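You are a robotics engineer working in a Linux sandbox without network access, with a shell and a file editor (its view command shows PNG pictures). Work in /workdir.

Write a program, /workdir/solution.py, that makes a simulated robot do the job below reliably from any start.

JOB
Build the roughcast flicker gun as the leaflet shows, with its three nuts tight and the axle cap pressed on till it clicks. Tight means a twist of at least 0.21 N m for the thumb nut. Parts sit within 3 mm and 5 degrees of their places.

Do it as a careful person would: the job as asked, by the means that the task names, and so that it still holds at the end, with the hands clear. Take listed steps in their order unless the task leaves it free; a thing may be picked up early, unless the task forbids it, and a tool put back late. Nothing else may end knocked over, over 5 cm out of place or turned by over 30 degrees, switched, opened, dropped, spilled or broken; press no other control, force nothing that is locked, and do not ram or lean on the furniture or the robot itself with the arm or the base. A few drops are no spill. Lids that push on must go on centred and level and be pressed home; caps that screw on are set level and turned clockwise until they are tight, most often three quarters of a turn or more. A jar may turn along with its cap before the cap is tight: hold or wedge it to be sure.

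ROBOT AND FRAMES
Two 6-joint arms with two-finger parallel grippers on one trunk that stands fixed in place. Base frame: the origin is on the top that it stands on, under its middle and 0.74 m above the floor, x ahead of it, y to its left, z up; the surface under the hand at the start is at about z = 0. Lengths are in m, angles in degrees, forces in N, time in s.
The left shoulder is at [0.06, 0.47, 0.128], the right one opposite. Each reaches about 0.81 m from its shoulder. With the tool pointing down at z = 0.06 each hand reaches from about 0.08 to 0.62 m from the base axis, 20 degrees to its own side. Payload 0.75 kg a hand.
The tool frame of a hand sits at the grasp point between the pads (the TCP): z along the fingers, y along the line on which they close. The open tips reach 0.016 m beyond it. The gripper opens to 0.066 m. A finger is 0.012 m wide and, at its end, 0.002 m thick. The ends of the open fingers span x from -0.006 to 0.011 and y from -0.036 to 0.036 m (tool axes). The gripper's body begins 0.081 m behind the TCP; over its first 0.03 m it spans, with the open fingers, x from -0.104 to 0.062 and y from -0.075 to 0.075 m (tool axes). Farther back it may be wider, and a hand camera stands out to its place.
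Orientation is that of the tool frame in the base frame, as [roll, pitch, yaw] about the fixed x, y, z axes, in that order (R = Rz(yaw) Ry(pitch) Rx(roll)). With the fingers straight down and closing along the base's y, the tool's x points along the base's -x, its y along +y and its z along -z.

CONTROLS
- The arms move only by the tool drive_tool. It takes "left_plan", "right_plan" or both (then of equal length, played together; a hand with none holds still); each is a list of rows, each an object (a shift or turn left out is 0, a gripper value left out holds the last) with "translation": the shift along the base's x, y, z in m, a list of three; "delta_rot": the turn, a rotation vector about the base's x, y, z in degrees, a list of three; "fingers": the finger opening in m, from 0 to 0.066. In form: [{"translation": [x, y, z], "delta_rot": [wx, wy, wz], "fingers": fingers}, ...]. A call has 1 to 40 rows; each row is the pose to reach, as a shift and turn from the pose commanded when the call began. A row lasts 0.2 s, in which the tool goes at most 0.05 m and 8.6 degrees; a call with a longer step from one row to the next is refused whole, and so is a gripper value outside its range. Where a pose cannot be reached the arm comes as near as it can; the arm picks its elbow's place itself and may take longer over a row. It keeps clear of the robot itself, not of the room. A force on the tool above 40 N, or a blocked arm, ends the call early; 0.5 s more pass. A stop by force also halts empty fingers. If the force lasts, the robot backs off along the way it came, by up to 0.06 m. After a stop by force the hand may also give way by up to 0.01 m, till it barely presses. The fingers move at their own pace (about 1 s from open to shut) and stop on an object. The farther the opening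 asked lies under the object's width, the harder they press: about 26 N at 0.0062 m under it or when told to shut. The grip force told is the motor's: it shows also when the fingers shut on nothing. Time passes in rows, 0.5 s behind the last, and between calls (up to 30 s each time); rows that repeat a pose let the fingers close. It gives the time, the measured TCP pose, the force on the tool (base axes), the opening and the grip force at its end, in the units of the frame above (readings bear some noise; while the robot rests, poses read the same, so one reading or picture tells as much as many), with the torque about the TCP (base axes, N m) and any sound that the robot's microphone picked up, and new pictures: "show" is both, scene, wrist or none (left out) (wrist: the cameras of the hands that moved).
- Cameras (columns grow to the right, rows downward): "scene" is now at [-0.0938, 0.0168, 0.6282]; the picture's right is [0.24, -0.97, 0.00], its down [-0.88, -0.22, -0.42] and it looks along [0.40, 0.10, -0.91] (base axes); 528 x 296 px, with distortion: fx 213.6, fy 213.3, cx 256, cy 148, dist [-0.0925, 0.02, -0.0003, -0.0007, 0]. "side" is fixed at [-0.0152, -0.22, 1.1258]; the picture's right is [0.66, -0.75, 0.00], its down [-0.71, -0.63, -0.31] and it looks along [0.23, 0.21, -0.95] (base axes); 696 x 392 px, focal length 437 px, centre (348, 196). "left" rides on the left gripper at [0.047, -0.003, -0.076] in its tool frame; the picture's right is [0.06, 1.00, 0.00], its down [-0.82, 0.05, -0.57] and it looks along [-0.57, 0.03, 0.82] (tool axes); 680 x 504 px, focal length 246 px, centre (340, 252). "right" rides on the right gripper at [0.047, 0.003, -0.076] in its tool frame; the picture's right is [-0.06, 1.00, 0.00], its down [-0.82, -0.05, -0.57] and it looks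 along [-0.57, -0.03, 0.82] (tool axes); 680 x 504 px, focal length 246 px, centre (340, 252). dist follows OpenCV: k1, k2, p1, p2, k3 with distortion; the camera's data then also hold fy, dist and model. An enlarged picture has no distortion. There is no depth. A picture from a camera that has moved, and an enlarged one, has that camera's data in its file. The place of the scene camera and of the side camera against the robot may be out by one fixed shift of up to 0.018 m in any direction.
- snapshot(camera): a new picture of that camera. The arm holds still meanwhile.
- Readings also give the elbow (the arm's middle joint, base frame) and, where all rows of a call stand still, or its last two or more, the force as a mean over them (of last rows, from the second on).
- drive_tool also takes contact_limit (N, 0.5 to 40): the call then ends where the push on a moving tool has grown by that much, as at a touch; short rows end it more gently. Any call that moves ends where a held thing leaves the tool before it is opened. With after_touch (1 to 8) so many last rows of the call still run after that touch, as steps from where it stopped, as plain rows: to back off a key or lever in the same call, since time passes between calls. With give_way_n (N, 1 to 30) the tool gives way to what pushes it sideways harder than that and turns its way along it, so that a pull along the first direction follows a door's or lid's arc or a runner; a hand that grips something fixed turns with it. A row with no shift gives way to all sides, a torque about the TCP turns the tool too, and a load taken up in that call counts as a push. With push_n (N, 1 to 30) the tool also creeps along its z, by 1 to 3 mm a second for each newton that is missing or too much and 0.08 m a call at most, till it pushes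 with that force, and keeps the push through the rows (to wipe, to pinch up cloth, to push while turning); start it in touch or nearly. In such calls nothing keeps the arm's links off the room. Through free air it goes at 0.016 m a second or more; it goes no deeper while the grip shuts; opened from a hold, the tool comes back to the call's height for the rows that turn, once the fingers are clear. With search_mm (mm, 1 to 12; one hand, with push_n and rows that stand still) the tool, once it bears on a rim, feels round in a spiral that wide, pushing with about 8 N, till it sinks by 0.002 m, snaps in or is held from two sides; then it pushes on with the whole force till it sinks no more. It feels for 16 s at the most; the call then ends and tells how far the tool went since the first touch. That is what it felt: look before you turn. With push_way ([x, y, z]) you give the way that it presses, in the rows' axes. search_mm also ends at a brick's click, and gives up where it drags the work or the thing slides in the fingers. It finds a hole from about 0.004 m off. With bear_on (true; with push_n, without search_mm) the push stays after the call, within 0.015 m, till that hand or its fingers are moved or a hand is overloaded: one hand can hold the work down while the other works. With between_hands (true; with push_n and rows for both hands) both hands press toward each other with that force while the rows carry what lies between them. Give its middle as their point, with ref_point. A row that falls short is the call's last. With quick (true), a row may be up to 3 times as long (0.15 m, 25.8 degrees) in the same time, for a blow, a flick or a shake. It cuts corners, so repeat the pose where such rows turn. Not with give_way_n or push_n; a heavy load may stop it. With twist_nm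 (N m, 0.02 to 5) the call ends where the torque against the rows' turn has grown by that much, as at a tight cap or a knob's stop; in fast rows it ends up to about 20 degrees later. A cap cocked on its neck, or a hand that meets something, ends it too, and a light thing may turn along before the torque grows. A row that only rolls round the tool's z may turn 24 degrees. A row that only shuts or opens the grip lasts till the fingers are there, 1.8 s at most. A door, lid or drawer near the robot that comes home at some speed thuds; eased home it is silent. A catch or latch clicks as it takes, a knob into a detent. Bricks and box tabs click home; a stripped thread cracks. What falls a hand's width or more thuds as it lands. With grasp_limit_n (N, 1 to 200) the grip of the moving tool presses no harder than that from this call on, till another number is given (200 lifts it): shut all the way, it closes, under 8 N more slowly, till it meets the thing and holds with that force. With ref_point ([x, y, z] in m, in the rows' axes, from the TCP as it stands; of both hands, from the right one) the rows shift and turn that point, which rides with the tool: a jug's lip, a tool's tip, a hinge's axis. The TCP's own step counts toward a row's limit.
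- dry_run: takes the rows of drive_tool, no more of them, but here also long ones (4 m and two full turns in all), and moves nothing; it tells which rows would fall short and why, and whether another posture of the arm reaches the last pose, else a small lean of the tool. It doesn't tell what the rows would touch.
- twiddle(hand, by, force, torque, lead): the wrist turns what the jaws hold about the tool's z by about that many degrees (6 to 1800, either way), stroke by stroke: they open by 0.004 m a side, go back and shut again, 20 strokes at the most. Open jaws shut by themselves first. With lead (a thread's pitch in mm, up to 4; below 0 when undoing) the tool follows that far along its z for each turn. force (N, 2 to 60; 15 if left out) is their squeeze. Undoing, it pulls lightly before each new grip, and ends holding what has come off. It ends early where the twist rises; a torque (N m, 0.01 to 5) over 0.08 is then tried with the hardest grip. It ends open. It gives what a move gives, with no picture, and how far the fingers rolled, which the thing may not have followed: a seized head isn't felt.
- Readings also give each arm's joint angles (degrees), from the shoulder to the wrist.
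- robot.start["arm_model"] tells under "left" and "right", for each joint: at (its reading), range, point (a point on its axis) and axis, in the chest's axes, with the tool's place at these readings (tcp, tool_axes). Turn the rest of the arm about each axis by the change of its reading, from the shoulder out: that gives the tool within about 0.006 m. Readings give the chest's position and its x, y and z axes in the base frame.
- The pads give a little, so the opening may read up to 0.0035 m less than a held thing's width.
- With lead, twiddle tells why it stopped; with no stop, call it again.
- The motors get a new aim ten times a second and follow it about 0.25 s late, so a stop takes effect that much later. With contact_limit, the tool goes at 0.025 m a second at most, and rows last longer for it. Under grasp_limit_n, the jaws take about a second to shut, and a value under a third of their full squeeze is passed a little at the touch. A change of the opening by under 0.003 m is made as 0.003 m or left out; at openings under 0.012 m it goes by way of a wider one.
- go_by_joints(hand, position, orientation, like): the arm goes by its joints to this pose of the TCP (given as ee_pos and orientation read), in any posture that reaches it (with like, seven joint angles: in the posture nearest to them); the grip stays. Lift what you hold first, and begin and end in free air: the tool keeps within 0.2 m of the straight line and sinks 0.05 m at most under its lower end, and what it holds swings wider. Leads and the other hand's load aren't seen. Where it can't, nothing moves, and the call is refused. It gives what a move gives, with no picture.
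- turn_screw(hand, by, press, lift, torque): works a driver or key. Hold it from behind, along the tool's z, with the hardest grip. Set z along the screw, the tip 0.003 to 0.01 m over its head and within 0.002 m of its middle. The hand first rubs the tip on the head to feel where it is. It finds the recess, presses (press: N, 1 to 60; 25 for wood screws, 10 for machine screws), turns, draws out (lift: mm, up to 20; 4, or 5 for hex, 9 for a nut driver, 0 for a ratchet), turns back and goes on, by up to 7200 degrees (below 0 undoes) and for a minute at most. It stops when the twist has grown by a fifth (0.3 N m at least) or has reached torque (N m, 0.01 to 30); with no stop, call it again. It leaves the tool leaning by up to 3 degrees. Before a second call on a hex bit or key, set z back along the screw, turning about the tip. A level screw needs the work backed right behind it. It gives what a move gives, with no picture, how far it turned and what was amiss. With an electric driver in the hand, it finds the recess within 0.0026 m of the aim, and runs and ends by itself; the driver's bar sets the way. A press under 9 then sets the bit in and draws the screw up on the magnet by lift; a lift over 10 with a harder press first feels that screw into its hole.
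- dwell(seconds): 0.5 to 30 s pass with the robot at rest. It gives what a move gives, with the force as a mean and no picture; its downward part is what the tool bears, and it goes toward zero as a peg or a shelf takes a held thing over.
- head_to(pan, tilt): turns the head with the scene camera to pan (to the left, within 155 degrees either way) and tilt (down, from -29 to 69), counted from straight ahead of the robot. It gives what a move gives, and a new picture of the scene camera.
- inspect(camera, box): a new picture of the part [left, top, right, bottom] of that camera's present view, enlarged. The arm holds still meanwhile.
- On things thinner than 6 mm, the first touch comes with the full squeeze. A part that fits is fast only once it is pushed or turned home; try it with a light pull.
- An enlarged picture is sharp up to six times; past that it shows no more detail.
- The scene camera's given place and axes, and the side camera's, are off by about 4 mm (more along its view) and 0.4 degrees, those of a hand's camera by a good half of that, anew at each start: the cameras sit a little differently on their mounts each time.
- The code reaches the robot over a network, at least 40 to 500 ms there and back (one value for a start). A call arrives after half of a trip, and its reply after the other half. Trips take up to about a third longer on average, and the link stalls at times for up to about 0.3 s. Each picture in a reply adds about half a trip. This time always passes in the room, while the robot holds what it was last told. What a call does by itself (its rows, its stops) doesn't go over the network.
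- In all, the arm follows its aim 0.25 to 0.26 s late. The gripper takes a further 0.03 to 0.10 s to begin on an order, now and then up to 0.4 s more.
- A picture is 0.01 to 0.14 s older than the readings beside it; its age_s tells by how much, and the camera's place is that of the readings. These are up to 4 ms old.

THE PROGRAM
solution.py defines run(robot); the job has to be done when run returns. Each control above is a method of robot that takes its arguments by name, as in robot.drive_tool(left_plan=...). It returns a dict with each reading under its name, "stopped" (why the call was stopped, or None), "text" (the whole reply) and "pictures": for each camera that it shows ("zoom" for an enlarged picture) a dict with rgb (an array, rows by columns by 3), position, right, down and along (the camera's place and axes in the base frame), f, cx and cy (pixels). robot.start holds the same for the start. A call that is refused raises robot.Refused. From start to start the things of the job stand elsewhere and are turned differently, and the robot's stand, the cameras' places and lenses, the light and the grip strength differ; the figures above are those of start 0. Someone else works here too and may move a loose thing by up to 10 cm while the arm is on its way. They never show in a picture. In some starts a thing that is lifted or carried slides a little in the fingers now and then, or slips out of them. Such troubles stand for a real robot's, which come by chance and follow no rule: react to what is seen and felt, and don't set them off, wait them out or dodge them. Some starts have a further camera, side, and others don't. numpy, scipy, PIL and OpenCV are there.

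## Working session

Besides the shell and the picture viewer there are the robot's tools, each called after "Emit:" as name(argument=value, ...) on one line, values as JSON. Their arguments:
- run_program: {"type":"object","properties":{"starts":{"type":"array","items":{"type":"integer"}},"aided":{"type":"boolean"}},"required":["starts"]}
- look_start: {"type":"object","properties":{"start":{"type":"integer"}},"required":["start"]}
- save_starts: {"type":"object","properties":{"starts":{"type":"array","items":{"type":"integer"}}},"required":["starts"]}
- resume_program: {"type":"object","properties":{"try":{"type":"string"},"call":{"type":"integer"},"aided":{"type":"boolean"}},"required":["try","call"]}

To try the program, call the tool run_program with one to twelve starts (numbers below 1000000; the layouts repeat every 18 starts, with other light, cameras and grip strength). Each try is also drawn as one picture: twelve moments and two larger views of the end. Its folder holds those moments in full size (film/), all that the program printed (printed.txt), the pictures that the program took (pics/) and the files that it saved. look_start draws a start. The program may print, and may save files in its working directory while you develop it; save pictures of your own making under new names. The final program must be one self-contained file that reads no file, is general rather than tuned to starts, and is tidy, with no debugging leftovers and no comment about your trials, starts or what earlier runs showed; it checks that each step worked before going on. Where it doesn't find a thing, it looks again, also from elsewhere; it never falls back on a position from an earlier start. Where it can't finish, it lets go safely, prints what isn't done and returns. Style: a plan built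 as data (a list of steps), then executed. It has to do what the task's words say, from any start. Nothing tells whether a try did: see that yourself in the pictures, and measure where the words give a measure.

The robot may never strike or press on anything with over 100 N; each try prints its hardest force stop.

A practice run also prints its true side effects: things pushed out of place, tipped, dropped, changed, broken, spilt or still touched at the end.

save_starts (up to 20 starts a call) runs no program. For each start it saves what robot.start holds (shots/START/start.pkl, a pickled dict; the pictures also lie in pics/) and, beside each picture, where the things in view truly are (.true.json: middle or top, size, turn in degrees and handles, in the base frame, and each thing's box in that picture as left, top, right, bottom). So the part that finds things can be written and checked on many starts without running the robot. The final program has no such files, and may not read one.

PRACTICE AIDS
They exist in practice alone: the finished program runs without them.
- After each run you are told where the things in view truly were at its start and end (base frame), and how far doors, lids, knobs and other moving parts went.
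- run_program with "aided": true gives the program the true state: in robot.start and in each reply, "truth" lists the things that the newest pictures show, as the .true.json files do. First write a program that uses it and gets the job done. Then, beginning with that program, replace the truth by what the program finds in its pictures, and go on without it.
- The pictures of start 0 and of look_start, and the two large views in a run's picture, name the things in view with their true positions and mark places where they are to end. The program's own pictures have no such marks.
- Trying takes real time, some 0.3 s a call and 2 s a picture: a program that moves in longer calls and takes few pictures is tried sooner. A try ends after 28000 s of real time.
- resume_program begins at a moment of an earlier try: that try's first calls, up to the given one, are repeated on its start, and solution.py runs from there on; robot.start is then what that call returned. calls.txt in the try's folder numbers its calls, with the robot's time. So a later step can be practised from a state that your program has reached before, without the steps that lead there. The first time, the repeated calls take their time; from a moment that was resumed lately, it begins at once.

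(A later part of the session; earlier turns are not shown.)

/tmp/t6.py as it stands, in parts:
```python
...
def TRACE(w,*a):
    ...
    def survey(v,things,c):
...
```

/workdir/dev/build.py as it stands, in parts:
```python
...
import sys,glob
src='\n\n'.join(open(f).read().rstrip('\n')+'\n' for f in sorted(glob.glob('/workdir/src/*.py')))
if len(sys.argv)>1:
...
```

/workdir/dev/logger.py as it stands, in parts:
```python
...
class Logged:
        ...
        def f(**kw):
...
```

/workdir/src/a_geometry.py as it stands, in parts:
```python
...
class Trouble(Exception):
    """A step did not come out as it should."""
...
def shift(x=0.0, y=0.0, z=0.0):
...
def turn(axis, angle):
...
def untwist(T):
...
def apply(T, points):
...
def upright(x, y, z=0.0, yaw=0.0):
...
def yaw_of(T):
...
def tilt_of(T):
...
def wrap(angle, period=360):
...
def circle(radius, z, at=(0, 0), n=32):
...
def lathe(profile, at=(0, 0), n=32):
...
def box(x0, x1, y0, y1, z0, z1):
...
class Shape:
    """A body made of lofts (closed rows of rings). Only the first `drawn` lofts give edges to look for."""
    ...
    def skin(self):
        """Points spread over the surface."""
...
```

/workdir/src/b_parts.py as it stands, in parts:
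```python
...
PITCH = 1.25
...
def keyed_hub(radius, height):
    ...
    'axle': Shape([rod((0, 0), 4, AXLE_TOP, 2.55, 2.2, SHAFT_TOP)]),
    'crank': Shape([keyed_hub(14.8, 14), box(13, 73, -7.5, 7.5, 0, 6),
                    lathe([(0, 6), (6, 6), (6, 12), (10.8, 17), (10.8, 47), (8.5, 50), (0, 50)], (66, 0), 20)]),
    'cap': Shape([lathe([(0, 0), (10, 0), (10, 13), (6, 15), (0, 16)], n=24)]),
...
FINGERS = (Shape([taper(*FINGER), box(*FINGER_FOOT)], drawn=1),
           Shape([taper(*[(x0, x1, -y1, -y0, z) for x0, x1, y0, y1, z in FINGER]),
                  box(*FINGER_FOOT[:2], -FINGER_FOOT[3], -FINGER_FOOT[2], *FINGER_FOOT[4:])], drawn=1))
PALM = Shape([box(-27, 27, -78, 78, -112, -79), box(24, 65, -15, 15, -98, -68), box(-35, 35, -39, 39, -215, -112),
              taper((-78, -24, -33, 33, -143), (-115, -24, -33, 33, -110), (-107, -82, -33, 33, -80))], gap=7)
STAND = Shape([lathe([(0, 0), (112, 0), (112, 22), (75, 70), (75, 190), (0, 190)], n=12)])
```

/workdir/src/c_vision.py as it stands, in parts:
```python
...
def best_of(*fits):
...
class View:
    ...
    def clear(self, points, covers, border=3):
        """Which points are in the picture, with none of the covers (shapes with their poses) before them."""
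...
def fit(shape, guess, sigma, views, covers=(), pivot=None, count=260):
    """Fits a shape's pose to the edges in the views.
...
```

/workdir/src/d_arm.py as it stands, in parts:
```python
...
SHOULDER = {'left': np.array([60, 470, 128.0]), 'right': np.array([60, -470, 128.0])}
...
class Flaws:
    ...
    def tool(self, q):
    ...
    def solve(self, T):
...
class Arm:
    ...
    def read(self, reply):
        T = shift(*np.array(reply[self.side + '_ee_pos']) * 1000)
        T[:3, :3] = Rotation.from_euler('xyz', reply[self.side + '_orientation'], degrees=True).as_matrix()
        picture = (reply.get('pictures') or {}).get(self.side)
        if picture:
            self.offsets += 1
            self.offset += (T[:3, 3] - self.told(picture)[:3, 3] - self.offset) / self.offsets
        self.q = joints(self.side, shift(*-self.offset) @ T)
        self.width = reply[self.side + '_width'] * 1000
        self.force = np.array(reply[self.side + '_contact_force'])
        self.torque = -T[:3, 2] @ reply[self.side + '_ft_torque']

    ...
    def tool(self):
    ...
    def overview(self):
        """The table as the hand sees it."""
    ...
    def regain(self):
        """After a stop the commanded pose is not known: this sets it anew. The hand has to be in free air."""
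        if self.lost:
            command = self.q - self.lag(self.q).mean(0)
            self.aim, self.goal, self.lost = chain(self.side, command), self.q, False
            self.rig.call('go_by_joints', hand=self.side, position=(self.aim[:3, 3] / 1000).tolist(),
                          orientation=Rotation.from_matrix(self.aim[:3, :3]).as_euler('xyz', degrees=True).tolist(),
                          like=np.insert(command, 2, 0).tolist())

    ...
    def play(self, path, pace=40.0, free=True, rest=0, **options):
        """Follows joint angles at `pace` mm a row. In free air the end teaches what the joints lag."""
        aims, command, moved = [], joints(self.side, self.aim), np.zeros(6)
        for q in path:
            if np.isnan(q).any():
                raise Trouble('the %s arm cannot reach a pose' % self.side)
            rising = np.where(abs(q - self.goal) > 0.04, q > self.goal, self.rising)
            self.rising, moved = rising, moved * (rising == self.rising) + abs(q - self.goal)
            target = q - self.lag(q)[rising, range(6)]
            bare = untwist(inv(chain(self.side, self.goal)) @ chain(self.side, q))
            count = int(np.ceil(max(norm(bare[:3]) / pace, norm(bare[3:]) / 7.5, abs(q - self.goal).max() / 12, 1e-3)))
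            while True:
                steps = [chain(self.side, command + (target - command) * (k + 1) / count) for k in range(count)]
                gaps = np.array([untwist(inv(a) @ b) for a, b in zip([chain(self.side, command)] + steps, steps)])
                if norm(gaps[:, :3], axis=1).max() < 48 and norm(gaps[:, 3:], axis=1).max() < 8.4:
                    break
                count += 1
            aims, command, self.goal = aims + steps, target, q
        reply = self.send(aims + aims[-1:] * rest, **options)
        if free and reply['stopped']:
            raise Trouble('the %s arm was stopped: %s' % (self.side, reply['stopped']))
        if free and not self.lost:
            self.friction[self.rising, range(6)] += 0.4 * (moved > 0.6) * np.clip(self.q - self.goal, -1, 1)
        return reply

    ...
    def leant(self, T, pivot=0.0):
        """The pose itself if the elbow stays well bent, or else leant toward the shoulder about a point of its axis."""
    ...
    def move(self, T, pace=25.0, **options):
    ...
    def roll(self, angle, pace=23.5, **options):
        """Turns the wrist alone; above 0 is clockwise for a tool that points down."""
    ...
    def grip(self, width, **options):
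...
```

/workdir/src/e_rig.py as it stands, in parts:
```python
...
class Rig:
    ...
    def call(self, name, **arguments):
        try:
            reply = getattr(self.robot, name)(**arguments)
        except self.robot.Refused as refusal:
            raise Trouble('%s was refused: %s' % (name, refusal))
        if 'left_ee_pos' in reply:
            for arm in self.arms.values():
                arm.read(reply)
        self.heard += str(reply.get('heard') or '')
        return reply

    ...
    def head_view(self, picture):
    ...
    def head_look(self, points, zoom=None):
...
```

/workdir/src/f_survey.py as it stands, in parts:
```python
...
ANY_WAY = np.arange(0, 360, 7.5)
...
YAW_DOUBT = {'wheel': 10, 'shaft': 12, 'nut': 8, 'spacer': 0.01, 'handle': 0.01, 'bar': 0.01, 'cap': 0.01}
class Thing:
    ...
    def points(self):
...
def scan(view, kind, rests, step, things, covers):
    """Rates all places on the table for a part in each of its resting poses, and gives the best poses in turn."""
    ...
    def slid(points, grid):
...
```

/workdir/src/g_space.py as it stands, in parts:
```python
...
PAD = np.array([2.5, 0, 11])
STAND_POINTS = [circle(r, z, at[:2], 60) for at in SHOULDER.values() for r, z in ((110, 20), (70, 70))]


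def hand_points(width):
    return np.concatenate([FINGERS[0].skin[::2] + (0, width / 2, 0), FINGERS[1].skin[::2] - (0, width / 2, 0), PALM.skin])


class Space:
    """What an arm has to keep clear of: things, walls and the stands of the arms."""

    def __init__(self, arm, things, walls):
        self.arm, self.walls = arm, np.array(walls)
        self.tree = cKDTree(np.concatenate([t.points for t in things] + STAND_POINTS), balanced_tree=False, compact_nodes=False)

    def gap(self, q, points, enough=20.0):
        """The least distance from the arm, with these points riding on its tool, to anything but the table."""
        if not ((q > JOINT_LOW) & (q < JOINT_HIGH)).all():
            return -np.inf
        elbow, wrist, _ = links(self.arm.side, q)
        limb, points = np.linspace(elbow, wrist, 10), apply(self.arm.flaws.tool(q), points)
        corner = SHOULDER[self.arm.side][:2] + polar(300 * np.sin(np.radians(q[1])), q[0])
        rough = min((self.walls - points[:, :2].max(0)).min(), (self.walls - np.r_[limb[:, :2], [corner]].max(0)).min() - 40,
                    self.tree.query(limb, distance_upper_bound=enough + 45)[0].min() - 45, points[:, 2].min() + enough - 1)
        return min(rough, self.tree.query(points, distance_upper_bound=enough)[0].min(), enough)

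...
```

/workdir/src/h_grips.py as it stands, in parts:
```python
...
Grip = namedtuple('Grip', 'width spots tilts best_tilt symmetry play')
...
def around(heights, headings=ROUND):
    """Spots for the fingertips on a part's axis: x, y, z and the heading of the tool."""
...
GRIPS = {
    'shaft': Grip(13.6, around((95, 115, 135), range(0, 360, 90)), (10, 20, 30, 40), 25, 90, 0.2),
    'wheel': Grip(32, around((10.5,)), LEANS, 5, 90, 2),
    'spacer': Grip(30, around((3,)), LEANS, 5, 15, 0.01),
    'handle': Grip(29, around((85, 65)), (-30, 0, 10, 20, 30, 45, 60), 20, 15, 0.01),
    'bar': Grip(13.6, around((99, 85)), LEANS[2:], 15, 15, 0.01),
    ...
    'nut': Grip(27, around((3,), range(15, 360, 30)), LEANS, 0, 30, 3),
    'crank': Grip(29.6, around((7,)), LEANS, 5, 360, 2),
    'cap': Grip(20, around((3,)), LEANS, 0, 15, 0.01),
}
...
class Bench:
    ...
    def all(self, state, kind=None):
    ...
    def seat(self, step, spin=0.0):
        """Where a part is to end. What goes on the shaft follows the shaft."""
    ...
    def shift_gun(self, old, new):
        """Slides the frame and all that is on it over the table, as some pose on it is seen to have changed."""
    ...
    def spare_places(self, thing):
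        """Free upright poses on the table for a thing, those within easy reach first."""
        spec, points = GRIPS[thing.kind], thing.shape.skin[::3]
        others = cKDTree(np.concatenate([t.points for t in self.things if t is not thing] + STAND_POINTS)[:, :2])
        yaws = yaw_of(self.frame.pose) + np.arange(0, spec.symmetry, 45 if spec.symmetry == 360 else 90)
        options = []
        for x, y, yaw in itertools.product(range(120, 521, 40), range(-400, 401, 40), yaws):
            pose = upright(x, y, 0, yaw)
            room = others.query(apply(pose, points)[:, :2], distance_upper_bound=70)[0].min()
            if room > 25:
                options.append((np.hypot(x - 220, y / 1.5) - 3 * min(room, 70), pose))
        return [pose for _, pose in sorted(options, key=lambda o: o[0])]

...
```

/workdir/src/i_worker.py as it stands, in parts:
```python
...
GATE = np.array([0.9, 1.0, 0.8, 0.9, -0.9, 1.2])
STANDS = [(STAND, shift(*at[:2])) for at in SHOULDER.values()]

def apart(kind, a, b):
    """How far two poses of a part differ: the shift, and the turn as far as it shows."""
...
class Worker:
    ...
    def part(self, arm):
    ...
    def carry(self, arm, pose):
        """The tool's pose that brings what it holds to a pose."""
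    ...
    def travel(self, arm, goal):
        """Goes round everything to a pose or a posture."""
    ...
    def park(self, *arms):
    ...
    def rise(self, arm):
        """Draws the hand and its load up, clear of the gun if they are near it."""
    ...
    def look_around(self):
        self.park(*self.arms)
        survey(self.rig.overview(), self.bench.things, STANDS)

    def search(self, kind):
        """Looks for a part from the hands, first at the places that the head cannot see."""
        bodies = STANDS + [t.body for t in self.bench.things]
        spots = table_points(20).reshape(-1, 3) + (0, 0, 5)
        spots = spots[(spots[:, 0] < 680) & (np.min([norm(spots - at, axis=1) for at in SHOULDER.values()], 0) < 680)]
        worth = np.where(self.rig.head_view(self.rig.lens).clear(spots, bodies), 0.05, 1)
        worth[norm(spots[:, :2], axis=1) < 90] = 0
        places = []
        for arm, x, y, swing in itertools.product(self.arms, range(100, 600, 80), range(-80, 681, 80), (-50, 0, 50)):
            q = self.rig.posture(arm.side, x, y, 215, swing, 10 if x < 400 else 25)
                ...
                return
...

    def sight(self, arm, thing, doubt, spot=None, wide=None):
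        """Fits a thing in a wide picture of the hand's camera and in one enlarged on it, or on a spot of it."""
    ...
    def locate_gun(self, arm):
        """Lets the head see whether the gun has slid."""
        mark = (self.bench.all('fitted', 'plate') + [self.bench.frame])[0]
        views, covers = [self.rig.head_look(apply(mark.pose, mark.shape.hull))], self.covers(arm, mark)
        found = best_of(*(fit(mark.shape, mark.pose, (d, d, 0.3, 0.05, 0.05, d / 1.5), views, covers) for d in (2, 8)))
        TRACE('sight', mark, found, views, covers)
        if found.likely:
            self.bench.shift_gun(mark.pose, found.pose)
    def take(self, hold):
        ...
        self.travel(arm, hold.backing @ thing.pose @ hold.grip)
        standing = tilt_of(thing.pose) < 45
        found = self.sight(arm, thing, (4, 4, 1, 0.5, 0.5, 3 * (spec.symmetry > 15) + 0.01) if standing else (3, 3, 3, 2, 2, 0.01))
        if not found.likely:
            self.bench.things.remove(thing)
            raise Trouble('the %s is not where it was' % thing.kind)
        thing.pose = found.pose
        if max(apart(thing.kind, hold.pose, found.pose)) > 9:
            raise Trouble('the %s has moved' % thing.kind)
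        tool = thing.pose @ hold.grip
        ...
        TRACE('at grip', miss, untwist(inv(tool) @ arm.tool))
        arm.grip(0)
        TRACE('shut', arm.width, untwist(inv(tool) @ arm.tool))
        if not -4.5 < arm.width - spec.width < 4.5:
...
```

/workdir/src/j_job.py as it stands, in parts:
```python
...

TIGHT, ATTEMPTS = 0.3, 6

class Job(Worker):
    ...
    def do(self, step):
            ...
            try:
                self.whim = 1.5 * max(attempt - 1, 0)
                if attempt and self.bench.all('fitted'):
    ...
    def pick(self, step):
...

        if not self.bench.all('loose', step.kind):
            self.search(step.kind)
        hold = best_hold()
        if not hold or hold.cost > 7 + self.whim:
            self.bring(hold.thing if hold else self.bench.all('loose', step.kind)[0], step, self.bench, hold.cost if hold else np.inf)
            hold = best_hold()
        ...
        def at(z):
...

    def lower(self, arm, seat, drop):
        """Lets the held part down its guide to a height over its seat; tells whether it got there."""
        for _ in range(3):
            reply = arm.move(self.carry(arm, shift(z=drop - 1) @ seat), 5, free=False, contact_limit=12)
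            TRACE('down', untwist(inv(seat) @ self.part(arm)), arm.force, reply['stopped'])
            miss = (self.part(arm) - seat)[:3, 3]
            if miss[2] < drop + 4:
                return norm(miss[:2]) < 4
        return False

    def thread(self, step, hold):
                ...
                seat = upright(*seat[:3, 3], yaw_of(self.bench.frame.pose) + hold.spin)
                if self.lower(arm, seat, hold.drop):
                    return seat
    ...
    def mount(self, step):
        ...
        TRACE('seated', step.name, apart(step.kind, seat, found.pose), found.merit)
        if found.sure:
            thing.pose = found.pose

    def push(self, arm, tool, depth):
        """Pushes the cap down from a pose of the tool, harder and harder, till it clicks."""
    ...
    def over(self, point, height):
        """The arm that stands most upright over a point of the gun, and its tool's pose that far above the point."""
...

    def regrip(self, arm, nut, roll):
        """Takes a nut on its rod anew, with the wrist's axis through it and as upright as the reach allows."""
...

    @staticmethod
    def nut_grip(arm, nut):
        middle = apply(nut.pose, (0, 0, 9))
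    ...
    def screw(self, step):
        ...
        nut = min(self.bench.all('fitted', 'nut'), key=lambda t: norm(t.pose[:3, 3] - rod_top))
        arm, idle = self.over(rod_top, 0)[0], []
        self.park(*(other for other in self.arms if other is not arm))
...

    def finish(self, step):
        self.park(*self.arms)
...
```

View /tmp/m.png

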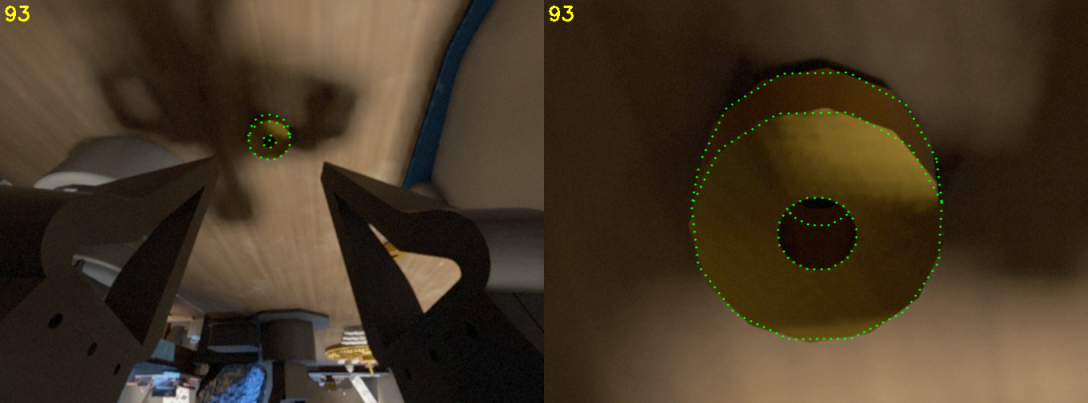

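```bash
cd /workdir && cp -r src /tmp/src_029 && python3 - <<'E'
import re
def sub(f,a,b):
    p='/workdir/src/'+f; s=open(p).read(); assert s.count(a)==1,(f,a,s.count(a)); open(p,'w').write(s.replace(a,b))
sub('b_parts.py',"""Shape([keyed_hub(14.8, 14), box(13, 73, -7.5, 7.5, 0, 6),
                    lathe([(0, 6), (6, 6), (6, 12), (10.8, 17), (10.8, 47), (8.5, 50), (0, 50)], (66, 0), 20)]),""",
"""Shape([keyed_hub(15.05, 16), box(13, 73, -7.85, 7.85, 0, 7.4),
                    lathe([(0, 7.4), (6, 7.4), (6, 13.8), (10.9, 18.8), (10.9, 46), (9.4, 50), (0, 50)], (65.6, 0), 20)]),""")
sub('b_parts.py',"STAND = Shape(","THROAT = Shape([box(-18, 18, -18, 18, -72, -70)], gap=4)\nSTAND = Shape(")
sub('g_space.py',"""    return np.concatenate([FINGERS[0].skin[::2] + (0, width / 2, 0), FINGERS[1].skin[::2] - (0, width / 2, 0), PALM.skin])""",
"""    jaws = [finger.skin[::2] + (0, side * width / 2, 0) for finger, side in zip(FINGERS, (1, -1))]
    return np.concatenate(jaws + [PALM.skin, THROAT.skin])""")
sub('g_space.py',"""STAND_POINTS = [circle(r, z, at[:2], 60) for at in SHOULDER.values() for r, z in ((110, 20), (70, 70))]
""","""STAND_RADIUS = 110.0
""")
sub('g_space.py',"[t.points for t in things] + STAND_POINTS)","[t.points for t in things])")
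sub('g_space.py',"""        rough = min((self.walls""","""        stand = norm(points[points[:, 2] < 190, :2] - SHOULDER[self.arm.side][:2], axis=1).min(initial=np.inf) - STAND_RADIUS
        rough = min(stand, (self.walls""")
sub('g_space.py',"walls and the stands of the arms","walls and its own stand")
sub('h_grips.py',"""[t.points for t in self.things if t is not thing] + STAND_POINTS)[:, :2])""","""[t.points for t in self.things if t is not thing])[:, :2])""")
sub('h_grips.py',"range(-400, 401, 40)","range(-280, 281, 40)")
sub('h_grips.py',"'crank': Grip(29.6, around((7,))","'crank': Grip(30, around((8,))")
sub('h_grips.py',"'cap': Grip(20, around((3,))","'cap': Grip(20, around((4,))")
sub('d_arm.py',"like=np.insert(command, 2, 0).tolist())","like=self.angles)")
sub('d_arm.py',"        self.width = reply[self.side + '_width'] * 1000\n","        self.width, self.angles = reply[self.side + '_width'] * 1000, list(reply[self.side + '_joint angles'])\n")
sub('d_arm.py',"0.4 * (moved > 0.6)","0.4 * (moved > 0.3)")
sub('e_rig.py',"""        self.heard +=""","""        if not reply.get('stopped'):
            reply['stopped'] = 'out of reach' if 'hand out of reach' in reply['text'] else None
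        self.heard +=""")
sub('i_worker.py',"""        spots = spots[(spots[:, 0] < 680) & (np.min([norm(spots - at, axis=1) for at in SHOULDER.values()], 0) < 680)]
        worth = np.where(self.rig.head_view(self.rig.lens).clear(spots, bodies), 0.05, 1)
        worth[norm(spots[:, :2], axis=1) < 90] = 0
""","""        reach = np.min([norm(spots[:, :2] - at[:2], axis=1) for at in SHOULDER.values()], 0)
        spots = spots[(reach > STAND_RADIUS) & (reach < 680) & (norm(spots, axis=1) > 70)]
        worth = 1.03 - np.mean([self.rig.head_view(self.rig.lens).clear(spots + d, bodies) for d in circle(10, 0, n=4)], 0)
        worth *= np.where((abs(spots[:, :2] - (350, 0)) < (290, 470)).all(1), 1, 0.05)
""")
sub('i_worker.py',"""        \"\"\"Lets the head see whether the gun has slid.\"\"\"
        mark = (self.bench.all('fitted', 'plate') + [self.bench.frame])[0]
        views, covers = [self.rig.head_look(apply(mark.pose, mark.shape.hull))], self.covers(arm, mark)
        found = best_of(*(fit(mark.shape, mark.pose, (d, d, 0.3, 0.05, 0.05, d / 1.5), views, covers) for d in (2, 8)))
        TRACE('sight', mark, found, views, covers)
""","""        \"\"\"Lets the head see whether the gun has slid, and seeks it on the whole table if it is gone.\"\"\"
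        gun = self.bench.all('fitted')
        mark, covers = (self.bench.all('fitted', 'plate') + [self.bench.frame])[0], self.covers(arm, *gun)

        def near(pose, *doubts):
            for d in doubts:
                riders = [(t.shape, pose @ inv(mark.pose) @ t.pose) for t in gun if t is not mark]
                found = fit(mark.shape, pose, (d, d, 0.3, 0.05, 0.05, d / 1.5), [view], covers + riders)
                pose = found.pose
            return found

        view = self.rig.head_look(apply(mark.pose, mark.shape.hull))
        found = best_of(near(mark.pose, 2), near(mark.pose, 8, 2))
        TRACE('sight', mark, found, [view], self.covers(arm, mark))
        if not found.likely:
            view, rests = self.rig.overview(), [upright(0, 0, mark.pose[2, 3], yaw) for yaw in ANY_WAY]
            finds = [near(T, 5, 2) for T in itertools.islice(scan(view, mark.kind, rests, 5, [], covers), 3)]
            found = best_of(found, *(f for f in finds if f.sure and f.seen > 0.4))
            TRACE('gun sought', found.pose, found.merit, found.seen)
""")
sub('i_worker.py',"""        self.park(*self.arms)
        survey(self.rig.overview()""","""        self.park(*self.arms)
        self.locate_gun(self.arms[0])
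        survey(self.rig.overview()""")
sub('i_worker.py',"""        standing = tilt_of(thing.pose) < 45
        found = self.sight(arm, thing, (4, 4, 1, 0.5, 0.5, 3 * (spec.symmetry > 15) + 0.01) if standing else (3, 3, 3, 2, 2, 0.01))
""","""        standing = 4, 4, 0.8, 0.4, 0.4, YAW_DOUBT.get(thing.kind, 3)
        found = self.sight(arm, thing, standing if tilt_of(thing.pose) < 45 else (3, 3, 3, 2, 2, 0.01))
""")
sub('i_worker.py',"""        thing.pose = found.pose
        if max(apart(thing.kind, hold.pose, found.pose)) > 9:
""","""        spin = yaw_of(inv(hold.pose) @ found.pose)
        thing.pose = found.pose @ turn('z', wrap(spin, spec.symmetry) - spin)
        if max(apart(thing.kind, hold.pose, found.pose)) > 9:
""")
sub('i_worker.py',"""        arm.grip(0)
        TRACE('shut'""","""        if norm((arm.tool - tool)[:3, 3]) > 6.5:
            raise Trouble('the hand does not get to the %s' % thing.kind)
        arm.grip(0, grasp_limit_n=FULL_GRIP)
        TRACE('shut'""")
sub('i_worker.py',"STANDS = [","FULL_GRIP, LIGHT_GRIP = 200, 14\nSTANDS = [")
sub('j_job.py',"self.whim = 1.5 * max(attempt - 1, 0)","self.whim = attempt")
sub('j_job.py',"""        if not self.bench.all('loose', step.kind):
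            self.search(step.kind)
""","""        if not self.bench.all('loose', step.kind):
            self.look_around()
        if not self.bench.all('loose', step.kind):
            self.search(step.kind)
""")
sub('j_job.py',"""    def lower(self, arm, seat, drop):
        \"\"\"Lets the held part down its guide to a height over its seat; tells whether it got there.\"\"\"
        for _ in range(3):
            reply = arm.move(self.carry(arm, shift(z=drop - 1) @ seat), 5, free=False, contact_limit=12)
            TRACE('down', untwist(inv(seat) @ self.part(arm)), arm.force, reply['stopped'])
            miss = (self.part(arm) - seat)[:3, 3]
            if miss[2] < drop + 4:
                return norm(miss[:2]) < 4
        return False
""","""    def lower(self, arm, seat, drop, mouth):
        \"\"\"Lets the held part down its guide to a height over its seat; tells whether it is safely on.\"\"\"
        for _ in range(2):
            reply = arm.move(self.carry(arm, shift(z=drop - 1) @ seat), 5, free=False, contact_limit=12)
            TRACE('down', untwist(inv(seat) @ self.part(arm)), arm.force, reply['stopped'])
            miss = (self.part(arm) - seat)[:3, 3]
            if miss[2] < drop + 4 or not reply['stopped']:
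                break
        return miss[2] < max(drop + 6, mouth - seat[2, 3] - 12) and norm(miss[:2]) < 4.5
""")
sub('j_job.py',"self.lower(arm, seat, hold.drop)","self.lower(arm, seat, hold.drop, step.mouths[-1])")
sub('j_job.py',"""        if found.sure:
            thing.pose = found.pose

    def push""","""        if found.sure and step.kind in ('shaft', 'nut', 'cap'):
            thing.pose = found.pose

    def push""")
s=open('/workdir/src/j_job.py').read()
a,b=s.index("    def regrip("),s.index("    @staticmethod\n    def nut_grip")
s=s[:a]+'''    def regrip(self, arm, nut, roll, squeeze):
        """Takes a nut on its rod anew, with the wrist's axis through it and as upright as the reach allows."""
        arm.play([arm.goal], fingers=NUT_OPENING, rest=1, free=False)
        arm.play([arm.goal - NUT_GATE], free=False)
        arm.regain()
        arm.roll(roll - NUT_GATE[5] - arm.goal[5])
        found = self.sight(arm, nut, (1.5, 1.5, 1.5, 0.2, 0.2, 7))
        if found.likely:
            self.bench.shift_gun(shift(*nut.pose[:3, 3]), shift(*found.pose[:3, 3]))
            nut.pose = upright(*found.pose[:3, 3], yaw_of(found.pose))
        posture = np.r_[arm.flaws.solve(self.nut_grip(arm, nut))[:5], roll]
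        for _ in range(3):
            arm.play([posture - NUT_GATE, posture], rest=1)
            TRACE('regrip', untwist(inv(arm.flaws.tool(posture)) @ arm.tool)[:3], 180 - tilt_of(arm.tool))
            if norm((arm.tool - arm.flaws.tool(posture))[:3, 3]) < 2.5:
                break
        arm.grip(0, grasp_limit_n=squeeze)
        if abs(arm.width - GRIPS['nut'].width) > 4.5:
            raise Trouble('the fingers did not close on the nut')

'''+s[b:]
a,b=s.index("        arm, idle = self.over(rod_top, 0)[0], []"),s.index("    def finish(")
s=s[:a]+'''        arm, idle, last = self.over(rod_top, 0)[0], [], np.inf
        self.park(*(other for other in self.arms if other is not arm))
        arm.grip(NUT_OPENING)
        self.travel(arm, arm.leant(shift(z=45) @ self.nut_grip(arm, nut)))
        arm.move(self.nut_grip(arm, nut), 10, free=False)
        try:
            for _ in range(14):
                self.regrip(arm, nut, -165, LIGHT_GRIP)
                height, start = nut.pose[2, 3] - step.seat, arm.q[5]
                near, stalled, last = height < 1.8 * PITCH, last - height < 0.3 * PITCH, height
                reply = arm.roll(165 - arm.goal[5], 8.5 if near else 23.5, twist_nm=0.16 if near else 0.35)
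                nut.pose = nut.pose @ turn('z', start - arm.q[5])
                TRACE('stroke', arm.q[5], arm.torque, arm.width, arm.force, bool(reply['stopped']))
                if not reply['stopped'] and not stalled:
                    idle.append(arm.torque)
                elif near and self.tighten(arm, nut, np.median(idle or [0.1])):
                    return
        finally:
            arm.grip(NUT_OPENING)
            self.rise(arm)
        raise Trouble('the nut does not get tight')

    def tighten(self, arm, nut, idle):
        """Turns by small steps with the hardest grip; tells whether the twist, beyond the idle one, says tight."""
        self.regrip(arm, nut, -35, FULL_GRIP)
        twists = []
        for _ in range(14):
            arm.roll(4)
            twists.append(arm.torque - idle)
            TRACE('tighten', '%.2f' % arm.torque)
            if min(twists[-2:]) > TIGHT and len(twists) > 1:
                return True
        return np.median(sorted(twists)[-5:]) > TIGHT - 0.06

'''+s[b:]
s=s.replace("TIGHT, ATTEMPTS = 0.3, 6","TIGHT, ATTEMPTS = 0.32, 6\nNUT_OPENING, NUT_GATE = 52, GATE * (0.4, 1, 1, 0.4, 1, 1)")
open('/workdir/src/j_job.py','w').write(s)
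E
python3 dev/build.py dev/full.py && (python3 /tmp/t6.py 22 24 26 28 30 32 34 > /tmp/o1.txt 2>&1 &) ; python3 /tmp/t6.py 25 27 29 31 33 35 > /tmp/o2.txt 2>&1; sleep 45; cat /tmp/o1.txt /tmp/o2.txt | cut -c1-420
```

```text
22 54s shL0.4 whL2.7 spR3.0 whR2.0 spR1.9 whR1.2 spR2.7 whL1.1 haL0.0 baL1.1 hoR3.8 plL0.2 nuL0.0 nuL1.2 nuL0.4 crR3.0 caR1.3
24 66s (detour crank 7.54 (left 2.66 <200.0 -40.0 0.0 y-82.0 t0.0>)) [15s] shL0.3 whL2.7 spR2.9 whL1.6 spR1.8 whR1.0 spR1.7 whL1.0 haL0.4 baL1.0 hoR3.6 plL0.2 nuL0.0 nuL1.5 nuR1.9 crL2.1 caR1.3
25 67s shL0.2 whL2.7 [11s] spL2.4 whR1.9 spR1.6 whL0.8 spR0.7 whR1.1 haL1.4 baL0.3 hoR2.6 plL0.2 nuL0.8 nuR1.3 nuR3.0 crL3.3 S (detour cap right <340.0 -80.0 215.0 y104.3 t170.0>) S (detour cap left <580.0 240.0 215.0 y-73.9 t155.0>) S (detour cap right <580.0 -240.0 215.0 y73.9 t155.0>) caR0.9
27 59s (detour crank 5.86 (left 0.28 <160.0 -40.0 0.0 y-129.9 t0.0>)) shL0.4 whL2.8 [13s] spL2.7 whL1.6 spR6.4 whL0.4 spR5.5 whR6.4 haL1.5 baL0.2 hoL6.1 plL0.2 nuL0.0 nuL0.3 nuL0.3 crL0.1 caR6.8
29 67s shL0.3 whL2.8 [11s] spL2.8 whL1.6 spR5.9 whL0.5 spR5.0 whL2.0 haL5.2 [9s] baL0.1 (detour hood 8.26 (right 0.23 <200.0 -120.0 0.0 y-85.9 t0.0>)) hoL0.7 [10s] plL0.2 nuL0.0 nuL0.3 nuL1.6 crL0.7 caR6.1
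31 76s (detour crank inf (left 2.80 <160.0 -80.0 0.0 y-127.2 t0.0>)) [9s] shL0.4 whL2.8 spR3.6 whL2.3 spR2.9 whL1.6 spR2.7 whR3.3 (detour handle 8.14 (left 7.25 <200.0 160.0 0.0 y82.8 t0.0>)) haL0.0 [20s] baL1.5 hoR4.4 plL0.2 nuL0.0 nuL1.4 nuR0.5 crL0.1 caR2.7
33 56s (detour crank 8.78 (left 3.81 <120.0 0.0 0.0 y-84.1 t0.0>)) [10s] shL0.3 whL2.8 spL2.5 whR2.3 spR1.4 whR1.4 spR1.5 whL2.4 haL0.0 baL1.1 hoR3.5 plL0.2 nuL0.1 nuL1.4 nuR1.2 crL0.9 caR1.9
35 66s shL0.5 whL2.8 spR2.5 whR2.0 spR1.8 whR1.3 (detour spacer 11.09 (right 10.91 <160.0 -120.0 0.0 y-3.4 t0.0>)) spL0.1 [14s] whL3.2 haL0.0 baL1.1 hoR3.6 plL0.2 nuL0.0 nuL1.6 nuR0.0 crL4.3 caR1.9
```

```bash
sleep 120; cat /tmp/o1.txt | cut -c1-420
```

```text
22 54s shL0.4 whL2.7 spR3.0 whR2.0 spR1.9 whR1.2 spR2.7 whL1.1 haL0.0 baL1.1 hoR3.8 plL0.2 nuL0.0 nuL1.2 nuL0.4 crR3.0 caR1.3
24 66s (detour crank 7.54 (left 2.66 <200.0 -40.0 0.0 y-82.0 t0.0>)) [15s] shL0.3 whL2.7 spR2.9 whL1.6 spR1.8 whR1.0 spR1.7 whL1.0 haL0.4 baL1.0 hoR3.6 plL0.2 nuL0.0 nuL1.5 nuR1.9 crL2.1 caR1.3
```

Emit:
run_program(starts=[24,25,26,27,28,29], aided=true)

```text
start 24: the program ran to its end; ended at 1525 s after 1173 calls; force stops 0; side effects: none; picture: runs/031_start24/film.png
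truly, at the start (base frame, m): flicker gun frame middle [0.335, 0.044, 0.085], turned -82.0 degrees; square shaft middle [0.315, 0.46, 0.092], turned -90.0 degrees; spring comb wheel middle [0.213, 0.225, 0.009], turned -88.0 degrees; nylon spacer middle [0.181, -0.328, 0.006], turned -60.0 degrees; spring comb wheel middle [0.217, 0.382, 0.009], turned -160.0 degrees; nylon spacer middle [0.397, -0.383, 0.006], turned -135.0 degrees; spring comb wheel middle [0.086, -0.111, 0.009], turned -4.0 degrees; nylon spacer middle [0.156, -0.222, 0.006], turned -100.0 degrees; spring comb wheel middle [0.589, -0.323, 0.009], turned 98.0 degrees; flicker bar middle [0.38, 0.46, 0.07], turned -90.0 degrees; wooden carrying handle middle [0.259, 0.511, 0.056], turned 160.0 degrees; curved hood middle [0.357, -0.211, 0.056], turned 179.0 degrees; upper side plate middle [0.439, 0.291, 0.013], turned -90.0 degrees; crank middle [0.496, 0.0, 0.025], turned -85.0 degrees; thumb nut middle [0.077, 0.022, 0.007], turned 4.0 degrees; thumb nut middle [0.19, 0.082, 0.007], turned 126.0 degrees
truly, at the end (base frame, m): flicker gun frame middle [0.338, 0.047, 0.085], turned -84.0 degrees; square shaft middle [0.335, 0.042, 0.082], turned -173.0 degrees; spring comb wheel middle [0.335, 0.042, 0.016], turned -84.0 degrees; nylon spacer middle [0.335, 0.042, 0.091], turned 81.0 degrees; spring comb wheel middle [0.335, 0.041, 0.106], turned -84.0 degrees; nylon spacer middle [0.335, 0.041, 0.031], turned -115.0 degrees; spring comb wheel middle [0.335, 0.042, 0.046], turned 7.0 degrees; nylon spacer middle [0.335, 0.042, 0.061], turned 148.0 degrees; spring comb wheel middle [0.335, 0.042, 0.076], turned -174.0 degrees; flicker bar middle [0.353, -0.016, 0.06], turned -160.0 degrees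; wooden carrying handle middle [0.401, 0.133, 0.06], turned 73.0 degrees; curved hood middle [0.335, 0.032, 0.06], turned -84.0 degrees; upper side plate middle [0.339, 0.048, 0.13], turned -84.0 degrees; crank middle [0.202, -0.073, 0.025], turned -82.0 degrees; thumb nut middle [0.077, 0.022, 0.007], turned 4.0 degrees; thumb nut middle [0.19, 0.082, 0.007], turned 126.0 degrees
set on the first nut: the left hand lost what it held
tighten the first nut: the fingers did not close on the nut
tighten the first nut: the fingers did not close on the nut
tighten the first nut: the fingers did not close on the nut
tighten the first nut: the fingers did not close on the nut
tighten the first nut: the fingers did not close on the nut
tighten the first nut: the fingers did not close on the nut
step 15 Trouble('it failed 6 times')
wall 1929 cpu 157 calls 1173

start 25: the program ran to its end; ended at 1492 s after 899 calls; force stops 0; side effects: none; picture: runs/031_start25/film.png
truly, at the start (base frame, m): flicker gun frame middle [0.277, 0.042, 0.085], turned -93.0 degrees; square shaft middle [0.265, 0.46, 0.092], turned -90.0 degrees; spring comb wheel middle [0.209, 0.224, 0.009], turned -86.0 degrees; nylon spacer middle [0.091, -0.14, 0.006], turned -39.0 degrees; spring comb wheel middle [0.191, 0.351, 0.009], turned -171.0 degrees; nylon spacer middle [0.277, -0.383, 0.006], turned 128.0 degrees; spring comb wheel middle [0.215, -0.14, 0.009], turned -90.0 degrees; nylon spacer middle [0.378, -0.488, 0.006], turned 69.0 degrees; spring comb wheel middle [0.176, -0.273, 0.009], turned 169.0 degrees; flicker bar middle [0.33, 0.46, 0.07], turned -90.0 degrees; wooden carrying handle middle [0.193, 0.442, 0.056], turned -49.0 degrees; curved hood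 middle [0.365, -0.222, 0.056], turned -91.0 degrees; upper side plate middle [0.383, 0.278, 0.013], turned -92.0 degrees; crank middle [0.438, 0.01, 0.025], turned -93.0 degrees; thumb nut middle [0.109, -0.026, 0.007], turned 151.0 degrees; thumb nut middle [0.011, -0.11, 0.007], turned 110.0 degrees
truly, at the end (base frame, m): flicker gun frame middle [0.278, 0.044, 0.085], turned -91.0 degrees; square shaft middle [0.274, 0.039, 0.082], turned -179.0 degrees; spring comb wheel middle [0.274, 0.039, 0.016], turned -88.0 degrees; nylon spacer middle [0.274, 0.039, 0.031], turned -14.0 degrees; spring comb wheel middle [0.274, 0.039, 0.106], turned 90.0 degrees; nylon spacer middle [0.273, 0.039, 0.091], turned 173.0 degrees; spring comb wheel middle [0.274, 0.039, 0.046], turned -90.0 degrees; nylon spacer middle [0.274, 0.039, 0.061], turned 133.0 degrees; spring comb wheel middle [0.274, 0.039, 0.076], turned -179.0 degrees; flicker bar middle [0.284, -0.02, 0.06], turned -166.0 degrees; wooden carrying handle middle [0.35, 0.123, 0.06], turned 112.0 degrees; curved hood middle [0.272, 0.029, 0.06], turned -91.0 degrees; upper side plate middle [0.278, 0.045, 0.13], turned -91.0 degrees; crank middle [0.275, 0.007, 0.167], turned -89.0 degrees; thumb nut middle [0.199, -0.039, 0.128], turned 151.0 degrees; thumb nut middle [0.344, 0.019, 0.128], turned 128.0 degrees
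hood: it does not go on
DONE
wall 1353 cpu 162 calls 899

start 26: the program ran to its end; ended at 608 s after 333 calls; force stops 0; side effects: none; picture: runs/031_start26/film.png
truly, at the start (base frame, m): flicker gun frame middle [0.36, 0.033, 0.085], turned -93.0 degrees; square shaft middle [0.315, 0.46, 0.092], turned -90.0 degrees; spring comb wheel middle [0.228, 0.222, 0.009], turned -77.0 degrees; nylon spacer middle [0.208, -0.239, 0.006], turned -77.0 degrees; spring comb wheel middle [0.08, 0.317, 0.009], turned -158.0 degrees; nylon spacer middle [0.103, -0.358, 0.006], turned 162.0 degrees; spring comb wheel middle [0.273, -0.141, 0.009], turned -86.0 degrees; nylon spacer middle [0.302, -0.295, 0.006], turned -91.0 degrees; spring comb wheel middle [0.094, -0.245, 0.009], turned -168.0 degrees; flicker bar middle [0.38, 0.46, 0.07], turned -90.0 degrees; wooden carrying handle middle [0.304, 0.551, 0.056], turned -102.0 degrees; curved hood middle [0.432, -0.204, 0.056], turned -88.0 degrees; upper side plate middle [0.429, 0.289, 0.013], turned -88.0 degrees; crank middle [0.498, 0.06, 0.025], turned -92.0 degrees; thumb nut middle [0.082, -0.115, 0.007], turned -46.0 degrees; thumb nut middle [0.122, 0.059, 0.007], turned 115.0 degrees
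truly, at the end (base frame, m): flicker gun frame middle [0.36, 0.033, 0.085], turned -93.0 degrees; square shaft middle [0.356, 0.028, 0.082], turned 178.0 degrees; spring comb wheel middle [0.356, 0.028, 0.016], turned -92.0 degrees; nylon spacer middle [0.356, 0.028, 0.031], turned 178.0 degrees; spring comb wheel middle [0.08, 0.317, 0.009], turned -158.0 degrees; nylon spacer middle [0.103, -0.358, 0.006], turned 162.0 degrees; spring comb wheel middle [0.355, 0.027, 0.046], turned -93.0 degrees; spring comb wheel middle [0.355, 0.028, 0.076], turned 177.0 degrees; flicker bar middle [0.38, 0.46, 0.07], turned -90.0 degrees; wooden carrying handle middle [0.304, 0.551, 0.056], turned -102.0 degrees; curved hood middle [0.432, -0.204, 0.056], turned -88.0 degrees; upper side plate middle [0.429, 0.289, 0.013], turned -88.0 degrees; crank middle [0.487, 0.108, 0.025], turned -95.0 degrees; thumb nut middle [0.082, -0.115, 0.007], turned -46.0 degrees; thumb nut middle [0.122, 0.059, 0.007], turned 115.0 degrees; thumb nut middle [0.19, 0.073, 0.007], turned 0.0 degrees
bring the crank within reach: the crank is not where it was
third spacer: there is no way to take it
third spacer: there is no way to take it
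third spacer: there is no way to take it
third spacer: there is no way to take it
third spacer: there is no way to take it
third spacer: there is no way to take it
step 8 Trouble('it failed 6 times')
wall 1090 cpu 636 calls 333

start 27: the program ran to its end; ended at 1562 s after 1000 calls; force stops 0; side effects: none; picture: runs/031_start27/film.png
truly, at the start (base frame, m): flicker gun frame middle [0.345, 0.144, 0.085], turned -85.0 degrees; square shaft middle [0.315, 0.56, 0.092], turned -90.0 degrees; spring comb wheel middle [0.258, 0.332, 0.009], turned -92.0 degrees; nylon spacer middle [0.433, -0.265, 0.006], turned -2.0 degrees; spring comb wheel middle [0.258, 0.465, 0.009], turned -93.0 degrees; nylon spacer middle [0.605, -0.253, 0.006], turned 57.0 degrees; spring comb wheel middle [0.149, 0.064, 0.009], turned -94.0 degrees; nylon spacer middle [0.172, -0.121, 0.006], turned -101.0 degrees; spring comb wheel middle [0.164, -0.289, 0.009], turned 73.0 degrees; flicker bar middle [0.38, 0.56, 0.07], turned -90.0 degrees; wooden carrying handle middle [0.285, 0.635, 0.056], turned -37.0 degrees; curved hood middle [0.429, -0.13, 0.056], turned -90.0 degrees; upper side plate middle [0.431, 0.408, 0.013], turned -90.0 degrees; crank middle [0.489, 0.045, 0.025], turned -83.0 degrees; thumb nut middle [0.117, 0.261, 0.007], turned -132.0 degrees; thumb nut middle [0.262, -0.08, 0.007], turned -136.0 degrees
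truly, at the end (base frame, m): flicker gun frame middle [0.345, 0.146, 0.085], turned -85.0 degrees; square shaft middle [0.342, 0.14, 0.082], turned -174.0 degrees; spring comb wheel middle [0.342, 0.141, 0.046], turned -84.0 degrees; nylon spacer middle [0.342, 0.14, 0.061], turned -79.0 degrees; spring comb wheel middle [0.342, 0.141, 0.076], turned -174.0 degrees; nylon spacer middle [0.342, 0.141, 0.091], turned 32.0 degrees; spring comb wheel middle [0.342, 0.14, 0.016], turned -84.0 degrees; nylon spacer middle [0.342, 0.14, 0.031], turned -100.0 degrees; spring comb wheel middle [0.342, 0.141, 0.106], turned 6.0 degrees; flicker bar middle [0.36, 0.083, 0.06], turned -168.0 degrees; wooden carrying handle middle [0.409, 0.232, 0.06], turned 163.0 degrees; curved hood middle [0.342, 0.13, 0.06], turned -85.0 degrees; upper side plate middle [0.346, 0.147, 0.13], turned -85.0 degrees; crank middle [0.346, 0.109, 0.167], turned -84.0 degrees; thumb nut middle [0.409, 0.232, 0.128], turned -73.0 degrees; thumb nut middle [0.276, 0.054, 0.128], turned -169.0 degrees
third wheel: the wheel is not where it was
third wheel: the wheel is not seen in the hand
flicker bar: the left hand lost what it held
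DONE
wall 1386 cpu 175 calls 1000

start 28: the program ran to its end; ended at 1350 s after 829 calls; force stops 0; side effects: none; picture: runs/031_start28/film.png
truly, at the start (base frame, m): flicker gun frame middle [0.311, 0.033, 0.085], turned -86.0 degrees; square shaft middle [0.315, 0.46, 0.092], turned -90.0 degrees; spring comb wheel middle [0.226, 0.223, 0.009], turned -95.0 degrees; nylon spacer middle [0.108, -0.222, 0.006], turned 8.0 degrees; spring comb wheel middle [0.183, 0.358, 0.009], turned 103.0 degrees; nylon spacer middle [0.149, -0.106, 0.006], turned 123.0 degrees; spring comb wheel middle [0.266, -0.161, 0.009], turned -90.0 degrees; nylon spacer middle [0.353, -0.478, 0.006], turned -54.0 degrees; spring comb wheel middle [0.243, -0.338, 0.009], turned -165.0 degrees; flicker bar middle [0.38, 0.46, 0.07], turned -90.0 degrees; wooden carrying handle middle [0.382, 0.519, 0.056], turned 67.0 degrees; curved hood middle [0.431, -0.21, 0.056], turned -88.0 degrees; upper side plate middle [0.607, 0.36, 0.013], turned -180.0 degrees; crank middle [0.457, 0.196, 0.025], turned -21.0 degrees; thumb nut middle [0.177, -0.021, 0.007], turned 141.0 degrees; thumb nut middle [0.15, 0.107, 0.007], turned -137.0 degrees
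truly, at the end (base frame, m): flicker gun frame middle [0.311, 0.044, 0.085], turned -81.0 degrees; square shaft middle [0.308, 0.037, 0.082], turned -170.0 degrees; spring comb wheel middle [0.308, 0.038, 0.016], turned -80.0 degrees; nylon spacer middle [0.308, 0.038, 0.091], turned -101.0 degrees; spring comb wheel middle [0.308, 0.037, 0.106], turned 10.0 degrees; nylon spacer middle [0.308, 0.038, 0.031], turned -128.0 degrees; spring comb wheel middle [0.308, 0.037, 0.046], turned -81.0 degrees; nylon spacer middle [0.308, 0.038, 0.061], turned -6.0 degrees; spring comb wheel middle [0.308, 0.037, 0.076], turned -170.0 degrees; wooden carrying handle middle [0.367, 0.133, 0.06], turned -58.0 degrees; curved hood middle [0.308, 0.027, 0.06], turned -80.0 degrees; upper side plate middle [0.311, 0.043, 0.13], turned -81.0 degrees; crank middle [0.313, 0.006, 0.168], turned -80.0 degrees; thumb nut middle [0.248, -0.053, 0.128], turned 7.0 degrees; thumb nut middle [0.368, 0.134, 0.128], turned -74.0 degrees; thumb nut middle [0.381, 0.03, 0.128], turned -131.0 degrees
first spacer: the spacer is not where it was
DONE
wall 1266 cpu 143 calls 829

start 29: the program ran to its end; ended at 1308 s after 858 calls; force stops 0; side effects: none; picture: runs/031_start29/film.png
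truly, at the start (base frame, m): flicker gun frame middle [0.317, 0.138, 0.085], turned -86.0 degrees; square shaft middle [0.315, 0.56, 0.092], turned -90.0 degrees; spring comb wheel middle [0.256, 0.314, 0.009], turned -89.0 degrees; nylon spacer middle [0.245, -0.26, 0.006], turned -143.0 degrees; spring comb wheel middle [0.263, 0.443, 0.009], turned -84.0 degrees; nylon spacer middle [0.186, -0.321, 0.006], turned 161.0 degrees; spring comb wheel middle [0.128, 0.02, 0.009], turned 97.0 degrees; nylon spacer middle [0.44, -0.059, 0.006], turned 77.0 degrees; spring comb wheel middle [0.245, -0.152, 0.009], turned -52.0 degrees; flicker bar middle [0.38, 0.56, 0.07], turned -90.0 degrees; wooden carrying handle middle [0.322, 0.646, 0.056], turned -37.0 degrees; curved hood middle [0.49, -0.287, 0.056], turned -33.0 degrees; upper side plate middle [0.428, 0.384, 0.013], turned -91.0 degrees; crank middle [0.49, 0.15, 0.025], turned -94.0 degrees; thumb nut middle [0.178, 0.207, 0.007], turned -103.0 degrees; thumb nut middle [0.06, 0.313, 0.007], turned 87.0 degrees
truly, at the end (base frame, m): flicker gun frame middle [0.317, 0.159, 0.085], turned -74.0 degrees; square shaft middle [0.315, 0.153, 0.082], turned -164.0 degrees; spring comb wheel middle [0.315, 0.153, 0.016], turned -74.0 degrees; nylon spacer middle [0.315, 0.152, 0.061], turned 122.0 degrees; spring comb wheel middle [0.315, 0.153, 0.046], turned -73.0 degrees; nylon spacer middle [0.315, 0.153, 0.091], turned 72.0 degrees; spring comb wheel middle [0.315, 0.153, 0.076], turned 106.0 degrees; nylon spacer middle [0.315, 0.153, 0.031], turned 91.0 degrees; spring comb wheel middle [0.315, 0.153, 0.106], turned 16.0 degrees; flicker bar middle [0.343, 0.1, 0.06], turned -155.0 degrees; wooden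 carrying handle middle [0.363, 0.255, 0.06], turned -142.0 degrees; curved hood middle [0.317, 0.143, 0.06], turned -74.0 degrees; upper side plate middle [0.319, 0.159, 0.13], turned -74.0 degrees; crank middle [0.324, 0.122, 0.168], turned -74.0 degrees; thumb nut middle [0.389, 0.154, 0.128], turned 83.0 degrees; thumb nut middle [0.267, 0.055, 0.128], turned -171.0 degrees
hood: the hood is not where it was
hood: the hood is not seen in the hand
tighten the second nut: the fingers did not close on the nut
DONE
wall 1183 cpu 173 calls 858
```

```bash
cd /workdir; for d in runs/031_*; do echo "== $d"; grep -E "TROUBLE|gun sought" $d/trace.txt | cut -c1-150; done
```

```text
== runs/031_start24
397 632s TROUBLE set on the first nut the left hand lost what it held
826 1145s TROUBLE tighten the first nut the fingers did not close on the nut
857 1179s TROUBLE tighten the first nut the fingers did not close on the nut
919 1244s TROUBLE tighten the first nut the fingers did not close on the nut
1015 1352s TROUBLE tighten the first nut the fingers did not close on the nut
1078 1422s TROUBLE tighten the first nut the fingers did not close on the nut
1173 1525s TROUBLE tighten the first nut the fingers did not close on the nut
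== runs/031_start25
392 675s TROUBLE hood it does not go on
== runs/031_start26
76 148s TROUBLE bring the crank within reach the crank is not where it was
246 429s TROUBLE third spacer there is no way to take it
265 465s TROUBLE third spacer there is no way to take it
282 465s TROUBLE third spacer there is no way to take it
299 465s TROUBLE third spacer there is no way to take it
316 465s TROUBLE third spacer there is no way to take it
333 465s TROUBLE third spacer there is no way to take it
== runs/031_start27
270 467s TROUBLE third wheel the wheel is not where it was
299 498s TROUBLE third wheel the wheel is not seen in the hand
431 715s TROUBLE flicker bar the left hand lost what it held
817 1266s gun sought <346.3 139.3 117.0 y-84.7 t0.0> 0.81 0.77
983 1526s gun sought <345.5 139.7 117.1 y-85.1 t0.0> 0.82 0.63
== runs/031_start28
135 242s TROUBLE first spacer the spacer is not where it was
== runs/031_start29
323 532s TROUBLE hood the hood is not where it was
373 600s TROUBLE hood the hood is not seen in the hand
641 1009s TROUBLE tighten the second nut the fingers did not close on the nut
```

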